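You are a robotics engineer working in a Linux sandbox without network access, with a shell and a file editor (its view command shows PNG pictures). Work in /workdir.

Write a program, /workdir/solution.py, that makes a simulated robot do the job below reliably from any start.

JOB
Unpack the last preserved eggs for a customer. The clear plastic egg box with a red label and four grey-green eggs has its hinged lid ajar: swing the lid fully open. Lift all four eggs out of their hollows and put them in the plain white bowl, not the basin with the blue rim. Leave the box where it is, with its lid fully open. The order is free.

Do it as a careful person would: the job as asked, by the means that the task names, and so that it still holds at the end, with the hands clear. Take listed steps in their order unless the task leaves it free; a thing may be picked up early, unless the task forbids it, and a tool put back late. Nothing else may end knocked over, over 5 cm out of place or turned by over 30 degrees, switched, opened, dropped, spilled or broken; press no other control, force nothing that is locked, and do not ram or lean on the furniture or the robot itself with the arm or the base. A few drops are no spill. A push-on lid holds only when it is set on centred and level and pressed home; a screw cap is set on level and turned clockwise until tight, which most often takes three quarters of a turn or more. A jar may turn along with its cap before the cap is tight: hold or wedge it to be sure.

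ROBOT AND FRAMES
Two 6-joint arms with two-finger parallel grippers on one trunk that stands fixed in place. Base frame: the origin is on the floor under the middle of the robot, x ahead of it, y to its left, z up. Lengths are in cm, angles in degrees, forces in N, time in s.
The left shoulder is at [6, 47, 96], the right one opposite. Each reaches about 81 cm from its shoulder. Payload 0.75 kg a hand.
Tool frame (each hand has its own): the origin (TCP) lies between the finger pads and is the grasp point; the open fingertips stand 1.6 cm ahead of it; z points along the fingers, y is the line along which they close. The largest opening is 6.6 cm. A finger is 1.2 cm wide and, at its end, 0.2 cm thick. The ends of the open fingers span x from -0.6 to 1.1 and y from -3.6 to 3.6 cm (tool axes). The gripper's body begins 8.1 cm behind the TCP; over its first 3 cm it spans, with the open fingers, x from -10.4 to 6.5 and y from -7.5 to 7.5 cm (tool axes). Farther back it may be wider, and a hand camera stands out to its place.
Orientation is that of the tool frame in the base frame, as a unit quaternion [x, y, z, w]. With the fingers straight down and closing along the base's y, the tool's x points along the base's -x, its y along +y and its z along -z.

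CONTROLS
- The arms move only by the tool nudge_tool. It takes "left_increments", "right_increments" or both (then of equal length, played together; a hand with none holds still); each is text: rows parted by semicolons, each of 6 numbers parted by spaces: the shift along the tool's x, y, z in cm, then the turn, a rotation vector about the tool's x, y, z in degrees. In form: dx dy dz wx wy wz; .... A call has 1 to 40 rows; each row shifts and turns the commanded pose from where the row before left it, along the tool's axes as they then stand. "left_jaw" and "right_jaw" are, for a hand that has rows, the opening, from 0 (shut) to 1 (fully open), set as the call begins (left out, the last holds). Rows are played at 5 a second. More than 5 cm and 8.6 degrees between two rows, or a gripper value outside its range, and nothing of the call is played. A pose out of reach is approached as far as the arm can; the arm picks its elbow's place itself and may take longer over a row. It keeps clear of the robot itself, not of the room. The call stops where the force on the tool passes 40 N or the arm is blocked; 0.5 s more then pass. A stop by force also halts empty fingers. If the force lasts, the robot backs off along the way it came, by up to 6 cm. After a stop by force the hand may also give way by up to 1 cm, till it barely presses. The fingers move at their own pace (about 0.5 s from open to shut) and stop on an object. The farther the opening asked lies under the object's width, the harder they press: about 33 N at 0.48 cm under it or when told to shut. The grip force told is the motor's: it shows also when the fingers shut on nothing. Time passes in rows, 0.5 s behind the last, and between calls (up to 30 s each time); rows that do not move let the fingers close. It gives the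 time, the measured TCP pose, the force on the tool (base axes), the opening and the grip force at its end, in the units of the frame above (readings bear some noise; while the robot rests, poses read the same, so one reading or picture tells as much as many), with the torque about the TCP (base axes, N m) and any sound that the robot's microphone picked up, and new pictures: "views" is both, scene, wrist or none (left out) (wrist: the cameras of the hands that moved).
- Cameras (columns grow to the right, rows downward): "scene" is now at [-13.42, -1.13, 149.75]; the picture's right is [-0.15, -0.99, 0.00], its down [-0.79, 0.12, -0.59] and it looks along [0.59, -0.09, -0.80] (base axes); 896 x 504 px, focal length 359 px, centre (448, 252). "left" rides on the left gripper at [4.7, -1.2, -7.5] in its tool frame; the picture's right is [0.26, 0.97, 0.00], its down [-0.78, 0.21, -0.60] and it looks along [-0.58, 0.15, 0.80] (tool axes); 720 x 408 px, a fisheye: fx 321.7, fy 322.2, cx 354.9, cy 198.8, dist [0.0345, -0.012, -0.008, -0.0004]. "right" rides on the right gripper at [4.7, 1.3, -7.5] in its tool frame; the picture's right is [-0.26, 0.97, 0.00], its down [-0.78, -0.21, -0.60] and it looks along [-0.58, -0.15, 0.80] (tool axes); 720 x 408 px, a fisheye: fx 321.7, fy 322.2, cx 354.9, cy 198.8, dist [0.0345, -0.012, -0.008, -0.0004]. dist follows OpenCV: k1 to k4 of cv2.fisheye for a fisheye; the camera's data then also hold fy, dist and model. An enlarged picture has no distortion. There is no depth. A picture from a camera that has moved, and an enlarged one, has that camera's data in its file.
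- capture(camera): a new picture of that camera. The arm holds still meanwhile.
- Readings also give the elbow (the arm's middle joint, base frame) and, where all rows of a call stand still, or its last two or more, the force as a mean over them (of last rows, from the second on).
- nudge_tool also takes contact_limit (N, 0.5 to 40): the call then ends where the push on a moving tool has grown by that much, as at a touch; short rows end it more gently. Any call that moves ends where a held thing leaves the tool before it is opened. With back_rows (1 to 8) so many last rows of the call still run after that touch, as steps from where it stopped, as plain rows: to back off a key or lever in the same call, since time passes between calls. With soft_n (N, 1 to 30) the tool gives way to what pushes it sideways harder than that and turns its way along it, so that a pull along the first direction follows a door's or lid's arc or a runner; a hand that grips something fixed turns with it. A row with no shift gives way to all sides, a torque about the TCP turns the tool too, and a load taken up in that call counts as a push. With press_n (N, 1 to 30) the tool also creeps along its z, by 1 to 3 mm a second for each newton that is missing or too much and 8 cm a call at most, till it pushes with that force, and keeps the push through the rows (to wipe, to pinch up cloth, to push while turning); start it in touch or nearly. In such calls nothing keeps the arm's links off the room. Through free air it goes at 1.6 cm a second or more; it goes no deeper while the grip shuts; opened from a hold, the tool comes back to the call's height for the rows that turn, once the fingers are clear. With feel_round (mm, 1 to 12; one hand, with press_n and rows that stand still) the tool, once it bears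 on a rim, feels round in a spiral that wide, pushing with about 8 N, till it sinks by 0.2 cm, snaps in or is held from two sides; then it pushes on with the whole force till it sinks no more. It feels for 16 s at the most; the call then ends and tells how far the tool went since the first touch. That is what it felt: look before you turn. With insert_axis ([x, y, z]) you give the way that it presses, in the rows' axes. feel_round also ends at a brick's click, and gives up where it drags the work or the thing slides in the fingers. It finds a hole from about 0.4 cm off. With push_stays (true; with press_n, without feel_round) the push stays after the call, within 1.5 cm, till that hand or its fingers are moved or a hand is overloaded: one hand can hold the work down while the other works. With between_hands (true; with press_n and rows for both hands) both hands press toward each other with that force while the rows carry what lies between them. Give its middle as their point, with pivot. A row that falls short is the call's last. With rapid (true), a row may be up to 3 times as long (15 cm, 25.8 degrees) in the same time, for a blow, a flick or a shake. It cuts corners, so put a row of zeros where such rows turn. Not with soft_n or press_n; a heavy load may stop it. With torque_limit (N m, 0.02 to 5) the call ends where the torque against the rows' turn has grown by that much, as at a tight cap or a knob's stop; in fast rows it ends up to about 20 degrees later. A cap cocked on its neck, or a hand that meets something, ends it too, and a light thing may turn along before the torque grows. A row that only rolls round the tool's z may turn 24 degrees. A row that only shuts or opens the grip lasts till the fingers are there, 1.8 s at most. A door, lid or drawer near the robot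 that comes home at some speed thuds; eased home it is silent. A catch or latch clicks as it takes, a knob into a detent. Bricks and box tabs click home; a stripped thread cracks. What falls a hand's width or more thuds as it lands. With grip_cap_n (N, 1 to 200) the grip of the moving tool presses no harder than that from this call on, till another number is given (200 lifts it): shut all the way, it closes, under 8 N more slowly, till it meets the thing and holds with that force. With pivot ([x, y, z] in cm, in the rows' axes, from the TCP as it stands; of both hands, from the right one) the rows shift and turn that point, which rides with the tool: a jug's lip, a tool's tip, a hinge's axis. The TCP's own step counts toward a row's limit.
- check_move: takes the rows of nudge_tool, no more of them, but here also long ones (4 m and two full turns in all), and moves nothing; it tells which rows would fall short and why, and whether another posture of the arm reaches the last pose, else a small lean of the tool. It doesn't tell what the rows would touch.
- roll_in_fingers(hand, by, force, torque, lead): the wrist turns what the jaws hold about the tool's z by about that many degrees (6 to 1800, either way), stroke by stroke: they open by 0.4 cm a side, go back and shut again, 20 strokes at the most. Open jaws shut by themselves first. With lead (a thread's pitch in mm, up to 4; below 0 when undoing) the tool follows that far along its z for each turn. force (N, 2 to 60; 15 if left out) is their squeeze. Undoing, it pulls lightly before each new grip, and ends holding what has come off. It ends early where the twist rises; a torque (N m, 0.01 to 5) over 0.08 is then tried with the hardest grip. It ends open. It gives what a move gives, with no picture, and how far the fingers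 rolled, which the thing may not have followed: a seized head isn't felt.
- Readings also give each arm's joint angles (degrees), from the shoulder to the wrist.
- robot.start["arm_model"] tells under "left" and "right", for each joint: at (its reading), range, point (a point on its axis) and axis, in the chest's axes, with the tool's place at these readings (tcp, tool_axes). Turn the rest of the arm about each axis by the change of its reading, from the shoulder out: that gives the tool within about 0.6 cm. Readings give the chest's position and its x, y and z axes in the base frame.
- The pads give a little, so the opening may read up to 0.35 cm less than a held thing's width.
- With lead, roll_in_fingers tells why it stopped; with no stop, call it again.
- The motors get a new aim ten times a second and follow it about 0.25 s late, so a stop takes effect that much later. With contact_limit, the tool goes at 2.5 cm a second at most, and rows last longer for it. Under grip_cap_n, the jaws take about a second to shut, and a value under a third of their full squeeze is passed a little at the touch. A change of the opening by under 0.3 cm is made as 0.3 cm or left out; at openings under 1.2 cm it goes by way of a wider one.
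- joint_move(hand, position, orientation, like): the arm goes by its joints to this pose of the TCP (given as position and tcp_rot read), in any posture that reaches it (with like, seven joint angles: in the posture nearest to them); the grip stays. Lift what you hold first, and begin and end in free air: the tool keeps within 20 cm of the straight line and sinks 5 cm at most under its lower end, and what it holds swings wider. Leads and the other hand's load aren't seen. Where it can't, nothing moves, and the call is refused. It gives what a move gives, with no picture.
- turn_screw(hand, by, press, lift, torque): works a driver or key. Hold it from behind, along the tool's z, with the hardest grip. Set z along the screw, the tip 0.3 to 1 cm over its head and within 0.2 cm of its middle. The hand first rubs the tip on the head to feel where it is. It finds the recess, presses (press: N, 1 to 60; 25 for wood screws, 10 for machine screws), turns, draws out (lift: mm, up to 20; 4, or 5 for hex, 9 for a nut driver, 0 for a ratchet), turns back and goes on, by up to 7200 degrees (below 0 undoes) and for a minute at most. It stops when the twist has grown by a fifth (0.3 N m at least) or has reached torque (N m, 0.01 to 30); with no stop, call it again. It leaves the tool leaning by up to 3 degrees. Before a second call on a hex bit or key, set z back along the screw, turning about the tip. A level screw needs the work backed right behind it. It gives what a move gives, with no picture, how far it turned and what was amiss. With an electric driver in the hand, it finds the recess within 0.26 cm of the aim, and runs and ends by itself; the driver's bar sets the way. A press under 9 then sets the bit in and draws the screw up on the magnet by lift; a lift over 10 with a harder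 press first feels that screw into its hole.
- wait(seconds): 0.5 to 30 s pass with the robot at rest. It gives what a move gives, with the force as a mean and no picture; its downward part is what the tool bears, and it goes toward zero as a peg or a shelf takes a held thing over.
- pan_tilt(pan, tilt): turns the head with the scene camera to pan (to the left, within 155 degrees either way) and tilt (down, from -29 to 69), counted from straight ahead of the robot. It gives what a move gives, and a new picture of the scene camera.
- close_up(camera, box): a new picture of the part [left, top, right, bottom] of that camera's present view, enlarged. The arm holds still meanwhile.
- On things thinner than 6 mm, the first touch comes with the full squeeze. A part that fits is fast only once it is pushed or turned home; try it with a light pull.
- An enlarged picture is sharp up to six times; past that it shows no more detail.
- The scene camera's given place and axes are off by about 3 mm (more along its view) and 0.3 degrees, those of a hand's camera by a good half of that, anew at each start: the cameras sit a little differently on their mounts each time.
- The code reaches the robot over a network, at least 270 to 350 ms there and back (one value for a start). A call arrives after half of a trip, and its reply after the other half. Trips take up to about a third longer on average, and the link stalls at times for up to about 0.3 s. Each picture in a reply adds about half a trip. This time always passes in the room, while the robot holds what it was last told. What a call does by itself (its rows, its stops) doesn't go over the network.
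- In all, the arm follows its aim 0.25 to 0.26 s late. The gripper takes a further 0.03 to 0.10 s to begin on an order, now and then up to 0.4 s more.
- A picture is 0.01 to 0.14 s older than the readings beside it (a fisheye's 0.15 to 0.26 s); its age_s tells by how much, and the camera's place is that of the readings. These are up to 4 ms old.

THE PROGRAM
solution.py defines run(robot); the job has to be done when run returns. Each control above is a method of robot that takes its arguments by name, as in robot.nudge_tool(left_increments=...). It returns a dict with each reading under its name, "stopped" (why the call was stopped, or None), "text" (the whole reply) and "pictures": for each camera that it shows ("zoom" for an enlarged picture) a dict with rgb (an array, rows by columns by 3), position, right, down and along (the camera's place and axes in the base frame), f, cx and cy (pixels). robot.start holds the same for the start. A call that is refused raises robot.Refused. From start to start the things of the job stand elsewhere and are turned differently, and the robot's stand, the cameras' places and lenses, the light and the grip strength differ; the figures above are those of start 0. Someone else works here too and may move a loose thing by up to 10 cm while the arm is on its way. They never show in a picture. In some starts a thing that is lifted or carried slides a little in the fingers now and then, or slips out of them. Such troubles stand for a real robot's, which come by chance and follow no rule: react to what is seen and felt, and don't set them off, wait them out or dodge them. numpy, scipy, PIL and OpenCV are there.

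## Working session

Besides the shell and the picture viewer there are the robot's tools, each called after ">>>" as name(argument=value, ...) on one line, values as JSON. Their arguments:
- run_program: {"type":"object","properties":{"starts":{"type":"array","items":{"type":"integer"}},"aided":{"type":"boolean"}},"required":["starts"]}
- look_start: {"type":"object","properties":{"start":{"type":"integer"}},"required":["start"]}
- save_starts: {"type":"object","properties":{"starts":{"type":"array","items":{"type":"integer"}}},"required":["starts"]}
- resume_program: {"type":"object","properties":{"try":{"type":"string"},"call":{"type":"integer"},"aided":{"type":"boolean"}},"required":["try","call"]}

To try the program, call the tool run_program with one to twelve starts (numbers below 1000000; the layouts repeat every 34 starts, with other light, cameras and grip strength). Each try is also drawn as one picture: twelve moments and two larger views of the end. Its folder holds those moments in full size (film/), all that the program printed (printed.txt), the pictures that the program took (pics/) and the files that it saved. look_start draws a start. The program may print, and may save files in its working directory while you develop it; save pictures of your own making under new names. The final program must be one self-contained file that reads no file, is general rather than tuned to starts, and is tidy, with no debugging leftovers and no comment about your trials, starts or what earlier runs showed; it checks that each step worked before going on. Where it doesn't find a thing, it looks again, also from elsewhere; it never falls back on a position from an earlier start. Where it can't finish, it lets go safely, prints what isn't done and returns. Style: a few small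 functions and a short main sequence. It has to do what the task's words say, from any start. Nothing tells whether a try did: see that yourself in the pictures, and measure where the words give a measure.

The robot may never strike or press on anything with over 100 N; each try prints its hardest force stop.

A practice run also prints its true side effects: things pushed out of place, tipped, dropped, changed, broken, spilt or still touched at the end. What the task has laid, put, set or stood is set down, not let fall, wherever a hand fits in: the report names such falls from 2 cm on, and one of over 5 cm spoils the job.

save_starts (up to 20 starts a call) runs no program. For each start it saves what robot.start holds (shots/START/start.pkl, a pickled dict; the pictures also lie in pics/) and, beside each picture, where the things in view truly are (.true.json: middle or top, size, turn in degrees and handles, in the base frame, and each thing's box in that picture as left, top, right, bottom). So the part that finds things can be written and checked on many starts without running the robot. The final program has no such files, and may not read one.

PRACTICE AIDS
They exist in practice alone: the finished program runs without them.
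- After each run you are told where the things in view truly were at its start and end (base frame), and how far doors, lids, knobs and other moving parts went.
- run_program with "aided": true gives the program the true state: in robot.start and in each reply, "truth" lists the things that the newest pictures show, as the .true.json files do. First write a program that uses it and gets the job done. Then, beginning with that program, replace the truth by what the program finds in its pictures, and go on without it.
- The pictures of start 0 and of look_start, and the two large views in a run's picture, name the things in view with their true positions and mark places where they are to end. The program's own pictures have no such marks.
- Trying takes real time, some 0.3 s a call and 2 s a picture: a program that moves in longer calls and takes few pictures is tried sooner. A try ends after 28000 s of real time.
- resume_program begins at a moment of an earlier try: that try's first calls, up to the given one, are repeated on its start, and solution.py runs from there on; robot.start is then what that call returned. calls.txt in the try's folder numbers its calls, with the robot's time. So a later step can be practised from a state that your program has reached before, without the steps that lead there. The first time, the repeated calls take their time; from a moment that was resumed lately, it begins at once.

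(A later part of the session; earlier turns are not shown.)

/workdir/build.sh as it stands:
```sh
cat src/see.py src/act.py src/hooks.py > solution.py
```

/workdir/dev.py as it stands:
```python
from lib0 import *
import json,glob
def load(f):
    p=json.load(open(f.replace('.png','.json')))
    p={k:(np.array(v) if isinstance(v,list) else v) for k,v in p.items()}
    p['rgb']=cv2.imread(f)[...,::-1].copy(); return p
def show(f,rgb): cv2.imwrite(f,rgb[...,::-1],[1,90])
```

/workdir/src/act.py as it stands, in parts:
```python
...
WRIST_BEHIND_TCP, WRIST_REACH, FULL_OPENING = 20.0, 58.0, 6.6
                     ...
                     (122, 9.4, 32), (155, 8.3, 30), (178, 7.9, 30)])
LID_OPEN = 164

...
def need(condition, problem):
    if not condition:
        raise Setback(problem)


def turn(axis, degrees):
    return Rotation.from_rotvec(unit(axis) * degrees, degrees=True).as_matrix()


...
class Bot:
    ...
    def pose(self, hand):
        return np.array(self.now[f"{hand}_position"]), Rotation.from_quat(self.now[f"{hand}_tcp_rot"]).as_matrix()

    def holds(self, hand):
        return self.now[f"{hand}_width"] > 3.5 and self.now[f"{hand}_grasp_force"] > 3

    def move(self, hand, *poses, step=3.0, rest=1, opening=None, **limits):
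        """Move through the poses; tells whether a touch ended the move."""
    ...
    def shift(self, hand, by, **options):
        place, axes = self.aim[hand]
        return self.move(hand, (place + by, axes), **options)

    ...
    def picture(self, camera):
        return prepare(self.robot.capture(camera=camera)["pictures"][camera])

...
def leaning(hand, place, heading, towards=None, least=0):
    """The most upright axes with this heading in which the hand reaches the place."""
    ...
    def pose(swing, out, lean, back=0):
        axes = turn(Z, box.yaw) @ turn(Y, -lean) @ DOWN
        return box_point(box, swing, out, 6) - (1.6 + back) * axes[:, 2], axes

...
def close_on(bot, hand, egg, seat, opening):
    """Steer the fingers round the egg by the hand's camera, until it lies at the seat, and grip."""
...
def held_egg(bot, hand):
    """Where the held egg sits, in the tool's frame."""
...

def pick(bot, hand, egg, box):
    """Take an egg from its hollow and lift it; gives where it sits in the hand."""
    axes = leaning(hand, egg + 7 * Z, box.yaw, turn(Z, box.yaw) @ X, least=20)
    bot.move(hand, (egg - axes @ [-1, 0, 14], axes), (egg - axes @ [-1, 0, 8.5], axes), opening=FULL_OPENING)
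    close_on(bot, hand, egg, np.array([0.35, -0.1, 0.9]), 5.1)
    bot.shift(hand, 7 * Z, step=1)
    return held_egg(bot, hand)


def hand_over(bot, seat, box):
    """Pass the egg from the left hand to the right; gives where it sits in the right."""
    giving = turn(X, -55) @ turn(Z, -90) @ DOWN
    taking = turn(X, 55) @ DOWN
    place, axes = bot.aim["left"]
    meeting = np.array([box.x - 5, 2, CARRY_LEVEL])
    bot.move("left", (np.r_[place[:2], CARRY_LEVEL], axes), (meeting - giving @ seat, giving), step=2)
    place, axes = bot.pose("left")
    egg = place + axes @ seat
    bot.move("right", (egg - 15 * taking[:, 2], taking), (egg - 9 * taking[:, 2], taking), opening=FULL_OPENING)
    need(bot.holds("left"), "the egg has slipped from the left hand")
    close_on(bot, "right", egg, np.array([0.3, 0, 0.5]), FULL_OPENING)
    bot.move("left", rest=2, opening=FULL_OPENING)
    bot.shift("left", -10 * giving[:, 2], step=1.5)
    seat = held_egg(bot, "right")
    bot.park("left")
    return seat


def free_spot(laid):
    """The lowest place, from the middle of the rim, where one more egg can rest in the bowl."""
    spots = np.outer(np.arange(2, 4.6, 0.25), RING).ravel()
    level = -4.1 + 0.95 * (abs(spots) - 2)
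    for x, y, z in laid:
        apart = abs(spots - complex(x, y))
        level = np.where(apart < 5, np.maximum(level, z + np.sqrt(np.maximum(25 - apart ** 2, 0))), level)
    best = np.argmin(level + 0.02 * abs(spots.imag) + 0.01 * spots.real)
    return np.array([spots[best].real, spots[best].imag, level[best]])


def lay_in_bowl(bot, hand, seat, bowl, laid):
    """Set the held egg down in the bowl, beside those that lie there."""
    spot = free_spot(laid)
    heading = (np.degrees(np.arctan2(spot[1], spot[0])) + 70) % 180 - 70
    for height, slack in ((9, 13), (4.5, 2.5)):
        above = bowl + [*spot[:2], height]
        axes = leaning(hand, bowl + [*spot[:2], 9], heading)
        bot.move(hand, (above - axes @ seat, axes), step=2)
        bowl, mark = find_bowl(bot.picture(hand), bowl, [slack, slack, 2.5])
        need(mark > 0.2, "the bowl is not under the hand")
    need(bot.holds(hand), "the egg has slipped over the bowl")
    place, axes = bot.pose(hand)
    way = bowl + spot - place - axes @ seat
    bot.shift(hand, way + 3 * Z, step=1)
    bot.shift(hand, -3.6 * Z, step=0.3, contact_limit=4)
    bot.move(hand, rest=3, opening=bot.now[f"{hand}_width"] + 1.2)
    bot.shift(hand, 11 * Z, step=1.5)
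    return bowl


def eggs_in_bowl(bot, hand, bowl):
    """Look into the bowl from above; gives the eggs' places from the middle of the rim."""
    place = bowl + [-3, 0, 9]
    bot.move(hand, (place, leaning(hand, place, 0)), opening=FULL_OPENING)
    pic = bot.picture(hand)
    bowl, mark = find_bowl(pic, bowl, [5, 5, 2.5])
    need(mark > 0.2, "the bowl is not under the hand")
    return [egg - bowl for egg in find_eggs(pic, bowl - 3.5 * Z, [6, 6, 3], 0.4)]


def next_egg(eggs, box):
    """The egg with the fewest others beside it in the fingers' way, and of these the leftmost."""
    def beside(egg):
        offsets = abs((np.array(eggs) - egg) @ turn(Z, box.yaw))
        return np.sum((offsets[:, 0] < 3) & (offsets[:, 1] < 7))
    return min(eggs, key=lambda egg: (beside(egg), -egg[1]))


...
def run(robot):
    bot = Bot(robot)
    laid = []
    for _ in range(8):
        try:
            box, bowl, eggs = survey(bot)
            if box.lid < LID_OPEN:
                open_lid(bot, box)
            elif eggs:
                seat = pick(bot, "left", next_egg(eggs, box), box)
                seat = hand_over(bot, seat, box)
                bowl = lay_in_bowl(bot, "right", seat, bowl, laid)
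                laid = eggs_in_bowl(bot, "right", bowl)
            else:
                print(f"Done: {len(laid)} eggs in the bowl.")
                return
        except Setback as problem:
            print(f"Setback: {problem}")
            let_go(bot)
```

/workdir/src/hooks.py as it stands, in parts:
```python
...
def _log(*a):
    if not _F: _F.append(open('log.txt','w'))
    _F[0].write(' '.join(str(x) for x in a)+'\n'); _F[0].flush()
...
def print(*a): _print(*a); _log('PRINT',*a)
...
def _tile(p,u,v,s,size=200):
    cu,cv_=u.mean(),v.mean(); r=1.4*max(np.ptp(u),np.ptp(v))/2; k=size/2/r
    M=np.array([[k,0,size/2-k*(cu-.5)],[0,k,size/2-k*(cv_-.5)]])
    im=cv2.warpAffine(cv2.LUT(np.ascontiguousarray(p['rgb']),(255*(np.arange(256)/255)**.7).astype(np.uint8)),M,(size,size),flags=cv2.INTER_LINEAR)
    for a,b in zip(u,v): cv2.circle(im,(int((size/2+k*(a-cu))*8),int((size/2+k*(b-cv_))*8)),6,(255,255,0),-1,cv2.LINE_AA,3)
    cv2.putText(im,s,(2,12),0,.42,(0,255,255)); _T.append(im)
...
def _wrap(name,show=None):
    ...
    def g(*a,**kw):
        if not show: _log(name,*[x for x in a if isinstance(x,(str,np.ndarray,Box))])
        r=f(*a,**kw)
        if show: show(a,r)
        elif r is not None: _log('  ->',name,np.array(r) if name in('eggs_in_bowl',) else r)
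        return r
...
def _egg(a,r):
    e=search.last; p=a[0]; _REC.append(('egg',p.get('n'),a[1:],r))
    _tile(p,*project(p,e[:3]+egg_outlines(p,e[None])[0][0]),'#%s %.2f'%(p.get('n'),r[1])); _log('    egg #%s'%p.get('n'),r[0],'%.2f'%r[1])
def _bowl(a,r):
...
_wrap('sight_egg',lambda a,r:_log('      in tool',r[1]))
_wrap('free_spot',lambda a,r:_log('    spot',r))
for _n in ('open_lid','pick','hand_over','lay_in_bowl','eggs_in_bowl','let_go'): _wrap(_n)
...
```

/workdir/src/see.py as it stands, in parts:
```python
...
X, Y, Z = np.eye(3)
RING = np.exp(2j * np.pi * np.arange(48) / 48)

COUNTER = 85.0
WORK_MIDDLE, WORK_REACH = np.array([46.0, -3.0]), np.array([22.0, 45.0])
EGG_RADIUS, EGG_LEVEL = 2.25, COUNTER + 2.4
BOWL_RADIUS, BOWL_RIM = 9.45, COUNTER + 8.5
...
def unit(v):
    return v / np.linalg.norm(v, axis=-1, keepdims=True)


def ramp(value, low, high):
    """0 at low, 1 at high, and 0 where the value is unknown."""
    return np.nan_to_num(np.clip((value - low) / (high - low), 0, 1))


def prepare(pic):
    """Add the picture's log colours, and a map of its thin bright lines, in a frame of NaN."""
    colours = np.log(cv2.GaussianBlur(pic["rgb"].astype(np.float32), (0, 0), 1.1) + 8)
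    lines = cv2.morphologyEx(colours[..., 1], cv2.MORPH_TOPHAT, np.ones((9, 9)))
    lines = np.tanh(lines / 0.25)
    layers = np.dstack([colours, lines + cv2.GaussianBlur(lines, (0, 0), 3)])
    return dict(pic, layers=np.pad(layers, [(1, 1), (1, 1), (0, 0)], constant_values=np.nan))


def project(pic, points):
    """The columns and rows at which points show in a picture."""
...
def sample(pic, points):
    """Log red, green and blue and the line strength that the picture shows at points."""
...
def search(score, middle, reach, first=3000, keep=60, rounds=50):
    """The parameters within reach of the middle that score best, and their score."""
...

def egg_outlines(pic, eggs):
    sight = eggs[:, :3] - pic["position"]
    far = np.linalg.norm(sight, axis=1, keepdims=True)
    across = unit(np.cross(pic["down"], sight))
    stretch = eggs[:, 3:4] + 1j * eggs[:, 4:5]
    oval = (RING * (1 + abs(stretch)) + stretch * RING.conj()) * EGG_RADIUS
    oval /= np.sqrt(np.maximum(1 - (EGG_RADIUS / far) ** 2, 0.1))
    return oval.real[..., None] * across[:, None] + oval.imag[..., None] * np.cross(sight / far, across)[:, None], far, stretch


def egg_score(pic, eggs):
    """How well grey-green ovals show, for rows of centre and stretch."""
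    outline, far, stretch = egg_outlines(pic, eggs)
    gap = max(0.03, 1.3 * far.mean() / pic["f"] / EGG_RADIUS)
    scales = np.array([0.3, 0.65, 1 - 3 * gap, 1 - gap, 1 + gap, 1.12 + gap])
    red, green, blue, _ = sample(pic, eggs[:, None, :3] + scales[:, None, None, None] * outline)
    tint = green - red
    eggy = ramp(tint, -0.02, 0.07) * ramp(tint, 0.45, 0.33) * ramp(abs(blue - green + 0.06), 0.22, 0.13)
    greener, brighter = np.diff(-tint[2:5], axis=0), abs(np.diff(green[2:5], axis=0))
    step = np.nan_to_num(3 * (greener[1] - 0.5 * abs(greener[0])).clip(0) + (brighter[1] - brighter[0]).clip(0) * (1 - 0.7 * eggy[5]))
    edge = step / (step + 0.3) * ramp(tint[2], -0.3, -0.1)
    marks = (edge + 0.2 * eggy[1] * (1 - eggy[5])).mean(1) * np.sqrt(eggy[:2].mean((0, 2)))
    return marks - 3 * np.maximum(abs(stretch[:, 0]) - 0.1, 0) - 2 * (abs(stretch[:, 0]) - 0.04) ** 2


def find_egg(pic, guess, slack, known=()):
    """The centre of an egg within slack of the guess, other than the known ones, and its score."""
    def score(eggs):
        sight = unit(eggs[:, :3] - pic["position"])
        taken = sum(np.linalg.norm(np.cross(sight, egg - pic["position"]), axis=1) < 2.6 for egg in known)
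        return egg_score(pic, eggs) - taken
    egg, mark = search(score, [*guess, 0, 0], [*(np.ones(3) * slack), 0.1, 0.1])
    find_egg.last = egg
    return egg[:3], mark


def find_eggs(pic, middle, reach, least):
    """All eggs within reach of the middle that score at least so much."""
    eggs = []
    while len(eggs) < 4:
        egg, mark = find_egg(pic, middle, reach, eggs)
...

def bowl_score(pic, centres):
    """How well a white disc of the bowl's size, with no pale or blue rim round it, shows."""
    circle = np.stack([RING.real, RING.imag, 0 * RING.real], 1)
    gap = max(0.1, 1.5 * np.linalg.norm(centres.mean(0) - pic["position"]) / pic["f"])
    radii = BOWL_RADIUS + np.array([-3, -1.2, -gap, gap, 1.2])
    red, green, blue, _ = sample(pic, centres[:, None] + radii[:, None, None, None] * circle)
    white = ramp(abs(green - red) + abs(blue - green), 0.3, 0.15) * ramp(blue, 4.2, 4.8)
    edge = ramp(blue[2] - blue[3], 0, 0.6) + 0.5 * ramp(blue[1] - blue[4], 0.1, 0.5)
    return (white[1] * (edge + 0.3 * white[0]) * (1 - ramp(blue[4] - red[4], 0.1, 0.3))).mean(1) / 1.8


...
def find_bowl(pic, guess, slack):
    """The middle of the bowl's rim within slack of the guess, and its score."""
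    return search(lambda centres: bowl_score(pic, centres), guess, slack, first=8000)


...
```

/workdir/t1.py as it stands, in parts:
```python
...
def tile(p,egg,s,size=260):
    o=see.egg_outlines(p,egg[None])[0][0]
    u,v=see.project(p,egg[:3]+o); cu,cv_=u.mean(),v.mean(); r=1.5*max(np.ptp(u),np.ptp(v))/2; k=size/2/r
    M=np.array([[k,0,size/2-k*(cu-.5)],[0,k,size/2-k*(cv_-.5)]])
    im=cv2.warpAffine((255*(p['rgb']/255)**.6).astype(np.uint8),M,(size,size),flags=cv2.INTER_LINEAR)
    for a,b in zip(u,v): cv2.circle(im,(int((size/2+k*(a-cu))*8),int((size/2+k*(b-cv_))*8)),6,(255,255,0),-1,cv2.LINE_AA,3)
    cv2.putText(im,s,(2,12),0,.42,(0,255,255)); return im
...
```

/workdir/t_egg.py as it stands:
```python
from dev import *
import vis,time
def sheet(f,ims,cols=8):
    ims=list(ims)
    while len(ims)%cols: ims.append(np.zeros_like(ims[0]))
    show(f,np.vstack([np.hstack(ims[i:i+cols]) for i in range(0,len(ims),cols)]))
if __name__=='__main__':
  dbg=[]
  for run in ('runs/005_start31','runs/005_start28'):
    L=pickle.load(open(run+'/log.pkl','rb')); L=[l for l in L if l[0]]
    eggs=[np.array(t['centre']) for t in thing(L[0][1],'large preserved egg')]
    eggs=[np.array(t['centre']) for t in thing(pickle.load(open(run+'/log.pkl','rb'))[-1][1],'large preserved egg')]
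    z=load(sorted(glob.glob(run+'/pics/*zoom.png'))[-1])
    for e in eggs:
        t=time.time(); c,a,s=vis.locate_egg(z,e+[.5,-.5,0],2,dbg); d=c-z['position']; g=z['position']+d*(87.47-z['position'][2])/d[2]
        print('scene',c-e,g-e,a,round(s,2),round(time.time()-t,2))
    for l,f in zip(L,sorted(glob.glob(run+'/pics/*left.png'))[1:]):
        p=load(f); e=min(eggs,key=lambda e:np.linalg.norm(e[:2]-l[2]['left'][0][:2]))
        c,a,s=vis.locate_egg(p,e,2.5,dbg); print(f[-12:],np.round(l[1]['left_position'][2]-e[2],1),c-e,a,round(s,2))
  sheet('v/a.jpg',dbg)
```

```bash
cd /workdir && python - <<'E'
import re
s=open('src/see.py').read()
s=s.replace('''def prepare(pic):
    """Add the picture's log colours, and a map of its thin bright lines, in a frame of NaN."""
    colours = np.log(cv2.GaussianBlur(pic["rgb"].astype(np.float32), (0, 0), 1.1) + 8)
''','''def prepare(pic):
    """Add the picture's log colours, and a map of its thin bright lines, in a frame of NaN."""
    colours = np.log(cv2.GaussianBlur(pic["rgb"].astype(np.float32), (0, 0), 1.1) + 8)
''')
old=s[s.index('def egg_outlines'):s.index('def bowl_score')]
new='''def egg_outlines(pic, eggs):
    """The offsets from centre to outline, for rows of an egg's centre and its stretch to an oval."""
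    sight = eggs[:, :3] - pic["position"]
    across = unit(np.cross(pic["down"], sight))
    upward = np.cross(unit(sight), across)
    stretch = eggs[:, 3:4] + 1j * eggs[:, 4:5]
    oval = (RING * (1 + abs(stretch)) + stretch * RING.conj()) * EGG_RADIUS
    oval /= np.sqrt(np.maximum(1 - EGG_RADIUS ** 2 / (sight ** 2).sum(1, keepdims=True), 0.1))
    return oval.real[..., None] * across[:, None] + oval.imag[..., None] * upward[:, None]


def egg_score(pic, eggs):
    """How well grey-green ovals stand out from what lies round them."""
    far = np.linalg.norm(eggs[:, :3] - pic["position"], axis=1).mean()
    gap = max(0.03, 1.3 * far / pic["f"] / EGG_RADIUS)
    scales = np.array([0.3, 0.65, 1 - 3 * gap, 1 - gap, 1 + gap, 1.12 + gap])[:, None, None, None]
    red, green, blue, _ = sample(pic, eggs[:, None, :3] + scales * egg_outlines(pic, eggs))
    tint = green - red
    eggy = ramp(tint, -0.02, 0.07) * ramp(tint, 0.45, 0.33) * ramp(abs(blue - green + 0.06), 0.22, 0.13)
    greener, brighter = np.diff(-tint[2:5], axis=0), abs(np.diff(green[2:5], axis=0))
    step = 3 * (greener[1] - 0.5 * abs(greener[0])).clip(0)
    step = np.nan_to_num(step + (brighter[1] - brighter[0]).clip(0) * (1 - 0.7 * eggy[5]))
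    edge = step / (step + 0.3) * ramp(tint[2], -0.3, -0.1)
    marks = (edge + 0.2 * eggy[1] * (1 - eggy[5])).mean(1) * np.sqrt(eggy[:2].mean((0, 2)))
    stretch = np.hypot(eggs[:, 3], eggs[:, 4])
    return marks - 3 * np.maximum(stretch - 0.1, 0) - 2 * (stretch - 0.04) ** 2


def find_egg(pic, guess, slack, known=()):
    """The centre of an egg within slack of the guess, other than the known ones, and its score."""
    def score(eggs):
        sight = unit(eggs[:, :3] - pic["position"])
        taken = sum(np.linalg.norm(np.cross(sight, egg - pic["position"]), axis=1) < 2.6 for egg in known)
        return egg_score(pic, eggs) - taken
    egg, mark = search(score, [*guess, 0, 0], [*(np.ones(3) * slack), 0.1, 0.1])
    return egg[:3], mark


def find_eggs(pic, middle, reach, least):
    """All eggs within reach of the middle that score at least so much."""
    eggs = []
    while len(eggs) < 4:
        egg, mark = find_egg(pic, middle, reach, eggs)
        if mark < least:
            break
        eggs.append(egg)
    return eggs


def resting_level(radius):
    """The height over the rim of an egg's centre, when it lies this far from the bowl's middle."""
    return -5.35 + 1.3 * np.maximum(radius - 1.95, 0)


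def find_laid_eggs(pic, bowl):
    """The eggs in the bowl, told by their tint against its white; places from the rim's middle."""
    def tint(points):
        red, green, _, _ = sample(pic, points)
        return green - red

    white = np.nanmedian(tint(bowl - 1.5 * Z + 7.5 * CIRCLE))
    flat = (np.arange(0.3, 6.5, 0.3)[:, None, None] * CIRCLE).reshape(-1, 3)
    spots = flat + np.outer(resting_level(np.linalg.norm(flat, axis=1)), Z)
    outlines = egg_outlines(pic, np.c_[bowl + spots, 0 * spots[:, :2]])
    points = bowl + spots[:, None] + np.array([0.3, 0.6, 0.85, 1.25])[:, None, None, None] * outlines
    eggy = ramp(tint(points) - white, 0.04, 0.1)
    fit = eggy[:3].mean((0, 2)) ** 4 * (0.5 + (eggy[2] * (1 - eggy[3])).mean(1))
    sights, fresh, laid = unit(points[1:3] - pic["position"]), eggy[1:3], []
    while len(laid) < 4:
        marks = fit * fresh.mean((0, 2))
        DBG.append(marks.max())
        if marks.max() < 0.2:
            break
        laid.append(spots[marks.argmax()])
        aside = np.linalg.norm(np.cross(sights, bowl + laid[-1] - pic["position"]), axis=-1)
        fresh = fresh * (aside > 1.1 * EGG_RADIUS)
    return laid


'''
s=s.replace(old,new)
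s=s.replace('''RING = np.exp(2j * np.pi * np.arange(48) / 48)
''','''RING = np.exp(2j * np.pi * np.arange(48) / 48)
CIRCLE = np.outer(RING.real, X) + np.outer(RING.imag, Y)
DBG = []
''')
s=s.replace('''    circle = np.stack([RING.real, RING.imag, 0 * RING.real], 1)
''','').replace('None] * circle)','None] * CIRCLE)')
open('src/see.py','w').write(s)
E
sed -i 's/egg_outlines(p,e\[None\])\[0\]\[0\]/egg_outlines(p,e[None])[0]/' src/hooks.py; sed -i 's/egg_outlines(p,egg\[None\])\[0\]\[0\]/egg_outlines(p,egg[None])[0]/' t1.py
cat > t5.py <<'E'
import sys; sys.path.insert(0,'src')
from dev import *
import see,time
from see import *
np.set_printoptions(precision=2,suppress=True,linewidth=220)
def draw(p,bowl,laid):
    im=p['rgb'].copy()
    for e in laid:
        for u,v in zip(*project(p,bowl+e+egg_outlines(p,np.r_[bowl+e,0,0][None])[0])): cv2.circle(im,(int(u),int(v)),1,(255,255,0),-1)
    for u,v in zip(*project(p,bowl+BOWL_RADIUS*CIRCLE)): cv2.circle(im,(int(u),int(v)),1,(255,0,255),-1)
    return im[:330,180:580]
if __name__=='__main__':
  ims=[]
  for f in [f'runs/007_start31/pics/{n}_right.png' for n in ('064','117','167','215')]:
    p=prepare(load(f)); b,m=find_bowl(p,[43.6,-19.6,93.2],[5,5,2.5]); t=time.time(); DBG.clear(); l=find_laid_eggs(p,b); print(b,m,np.array(l).tolist(),np.array(DBG),time.time()-t); ims.append(draw(p,b,l))
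  show('v/a.jpg',np.hstack(ims))
E
python t5.py
```

```text
[ 43.42 -19.39  93.19] 0.4719287 [[0.9131421435130798, -1.1900300104368535, -5.35]] [1.5  0.05] 0.02358841896057129
[ 43.47 -19.31  93.26] 0.47814688 [[-2.6079997309804837, 0.6988114217768079, -4.375], [1.7386664873203226, -0.46587428118453883, -5.35]] [1.3  1.17 0.03] 0.024264097213745117
[ 43.42 -19.32  93.17] 0.47940373 [[-0.9317485623690742, -3.4773329746406456, -3.205], [-2.6079997309804837, 0.6988114217768079, -4.375], [1.8, 0.0, -5.35]] [1.19 1.17 0.91 0.08] 0.02304863929748535
[ 43.42 -19.35  93.17] 0.46771207 [[-1.0093942758998302, -3.767110722527366, -2.8150000000000004], [-4.758935334594289, 0.6265257226562495, -1.645], [1.7846007504728587, -0.23494714599609304, -5.35], [-2.318221983093763, 0.6211657082460514, -4.765]] [1.22 1.17 1.05 0.23] 0.030630111694335938
```

View /workdir/v/a.jpg

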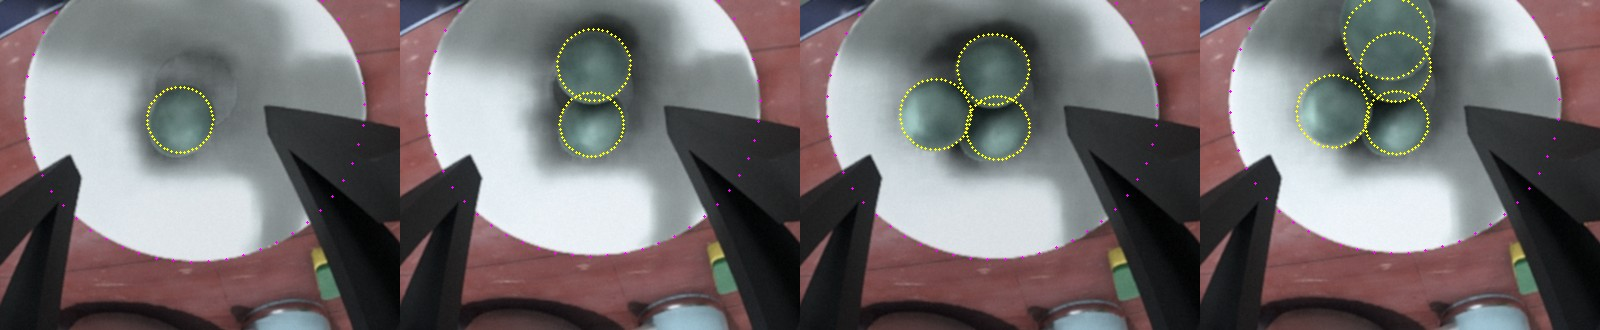

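```bash
cd /workdir && python - <<'E'
s=open('src/act.py').read()
old=s[s.index('def pick('):s.index('def hand_over')]
new='''def pick(bot, hand, egg, box):
    """Take an egg from its hollow and lift it; gives where it sits in the hand."""
    towards = turn(Z, box.yaw + (-60 if hand == "left" else 60)) @ X
    axes = leaning(hand, egg + 5 * Z, box.yaw, towards, least=12)
    bot.move(hand, (egg - axes @ [-1, 0, 14], axes), (egg - axes @ [-1, 0, 8.5], axes), opening=FULL_OPENING)
    close_on(bot, hand, egg, np.array([0.3, -0.05, 0.7]), 5.1)
    bot.shift(hand, -7 * axes[:, 2], step=1)
    return held_egg(bot, hand)


'''
s=s.replace(old,new)
old=s[s.index('def free_spot('):s.index('def next_egg')]
new='''def free_spot(laid):
    """The lowest place, from the middle of the rim, where one more egg can rest in the bowl."""
    spots = np.outer(np.arange(1.5, 4.6, 0.25), RING).ravel()
    level = resting_level(abs(spots))
    for x, y, z in laid:
        apart = abs(spots - complex(x, y))
        level = np.where(apart < 5, np.maximum(level, z + np.sqrt(np.maximum(25 - apart ** 2, 0))), level)
    best = np.argmin(level + 0.02 * abs(spots.imag) + 0.01 * spots.real)
    return np.array([spots[best].real, spots[best].imag, level[best]])


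def lay_in_bowl(bot, hand, seat, bowl, laid):
    """Set the held egg down in the bowl, beside those that lie there."""
    spot = free_spot(laid)
    heading = (np.degrees(np.arctan2(spot[1], spot[0])) + 70) % 180 - 70
    for height, slack in ((9, 13), (4.5, 2.5)):
        above = bowl + [*spot[:2], height]
        axes = leaning(hand, bowl + [*spot[:2], 9], heading)
        bot.move(hand, (above - axes @ seat, axes), step=2)
        bowl, mark = find_bowl(bot.picture(hand), bowl, [slack, slack, 2.5])
        need(mark > 0.2, "the bowl is not under the hand")
    for height, step, limits in ((3.5, 1, {}), (1.2, 0.4, {"contact_limit": 6}), (-0.1, 0.2, {"contact_limit": 4})):
        need(bot.holds(hand), "the egg has slipped over the bowl")
        place, axes = bot.pose(hand)
        bot.shift(hand, bowl + spot + height * Z - place - axes @ seat, step=step, **limits)
    bot.move(hand, rest=3, opening=bot.now[f"{hand}_width"] + 1.2)
    bot.shift(hand, 11 * Z, step=1.5)
    return bowl


def eggs_in_bowl(bot, hand, bowl):
    """Look into the bowl from above; gives the eggs' places from the middle of the rim."""
    place = bowl + [-5, 0, 11]
    bot.move(hand, (place, leaning(hand, place, 0)), opening=FULL_OPENING)
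    pic = bot.picture(hand)
    bowl, mark = find_bowl(pic, bowl, [5, 5, 2.5])
    need(mark > 0.2, "the bowl is not under the hand")
    return find_laid_eggs(pic, bowl)


'''
s=s.replace(old,new).replace('LID_OPEN = 164','LID_OPEN = 150').replace('range(8)','range(12)')
open('src/act.py','w').write(s)
h=open('src/hooks.py').read()
h=h.replace("""_wrap('free_spot'""","""def _laid(a,r):
    p=a[0]; P=[a[1]+BOWL_RADIUS*CIRCLE]+[a[1]+e+egg_outlines(p,np.r_[a[1]+e,0,0][None])[0] for e in r]
    _tile(p,*project(p,np.concatenate(P)),'#%s n=%d'%(p.get('n'),len(r))); _log('    laid #%s'%p.get('n'),np.array(r).round(1).tolist(),np.array(DBG)); DBG.clear()
_wrap('find_laid_eggs',_laid)
_wrap('free_spot'""").replace("elif r is not None: _log","elif r is not None and name!='eggs_in_bowl': _log")
open('src/hooks.py','w').write(h)
E
bash build.sh; python -c "import solution"
```

```text
(no output)
```

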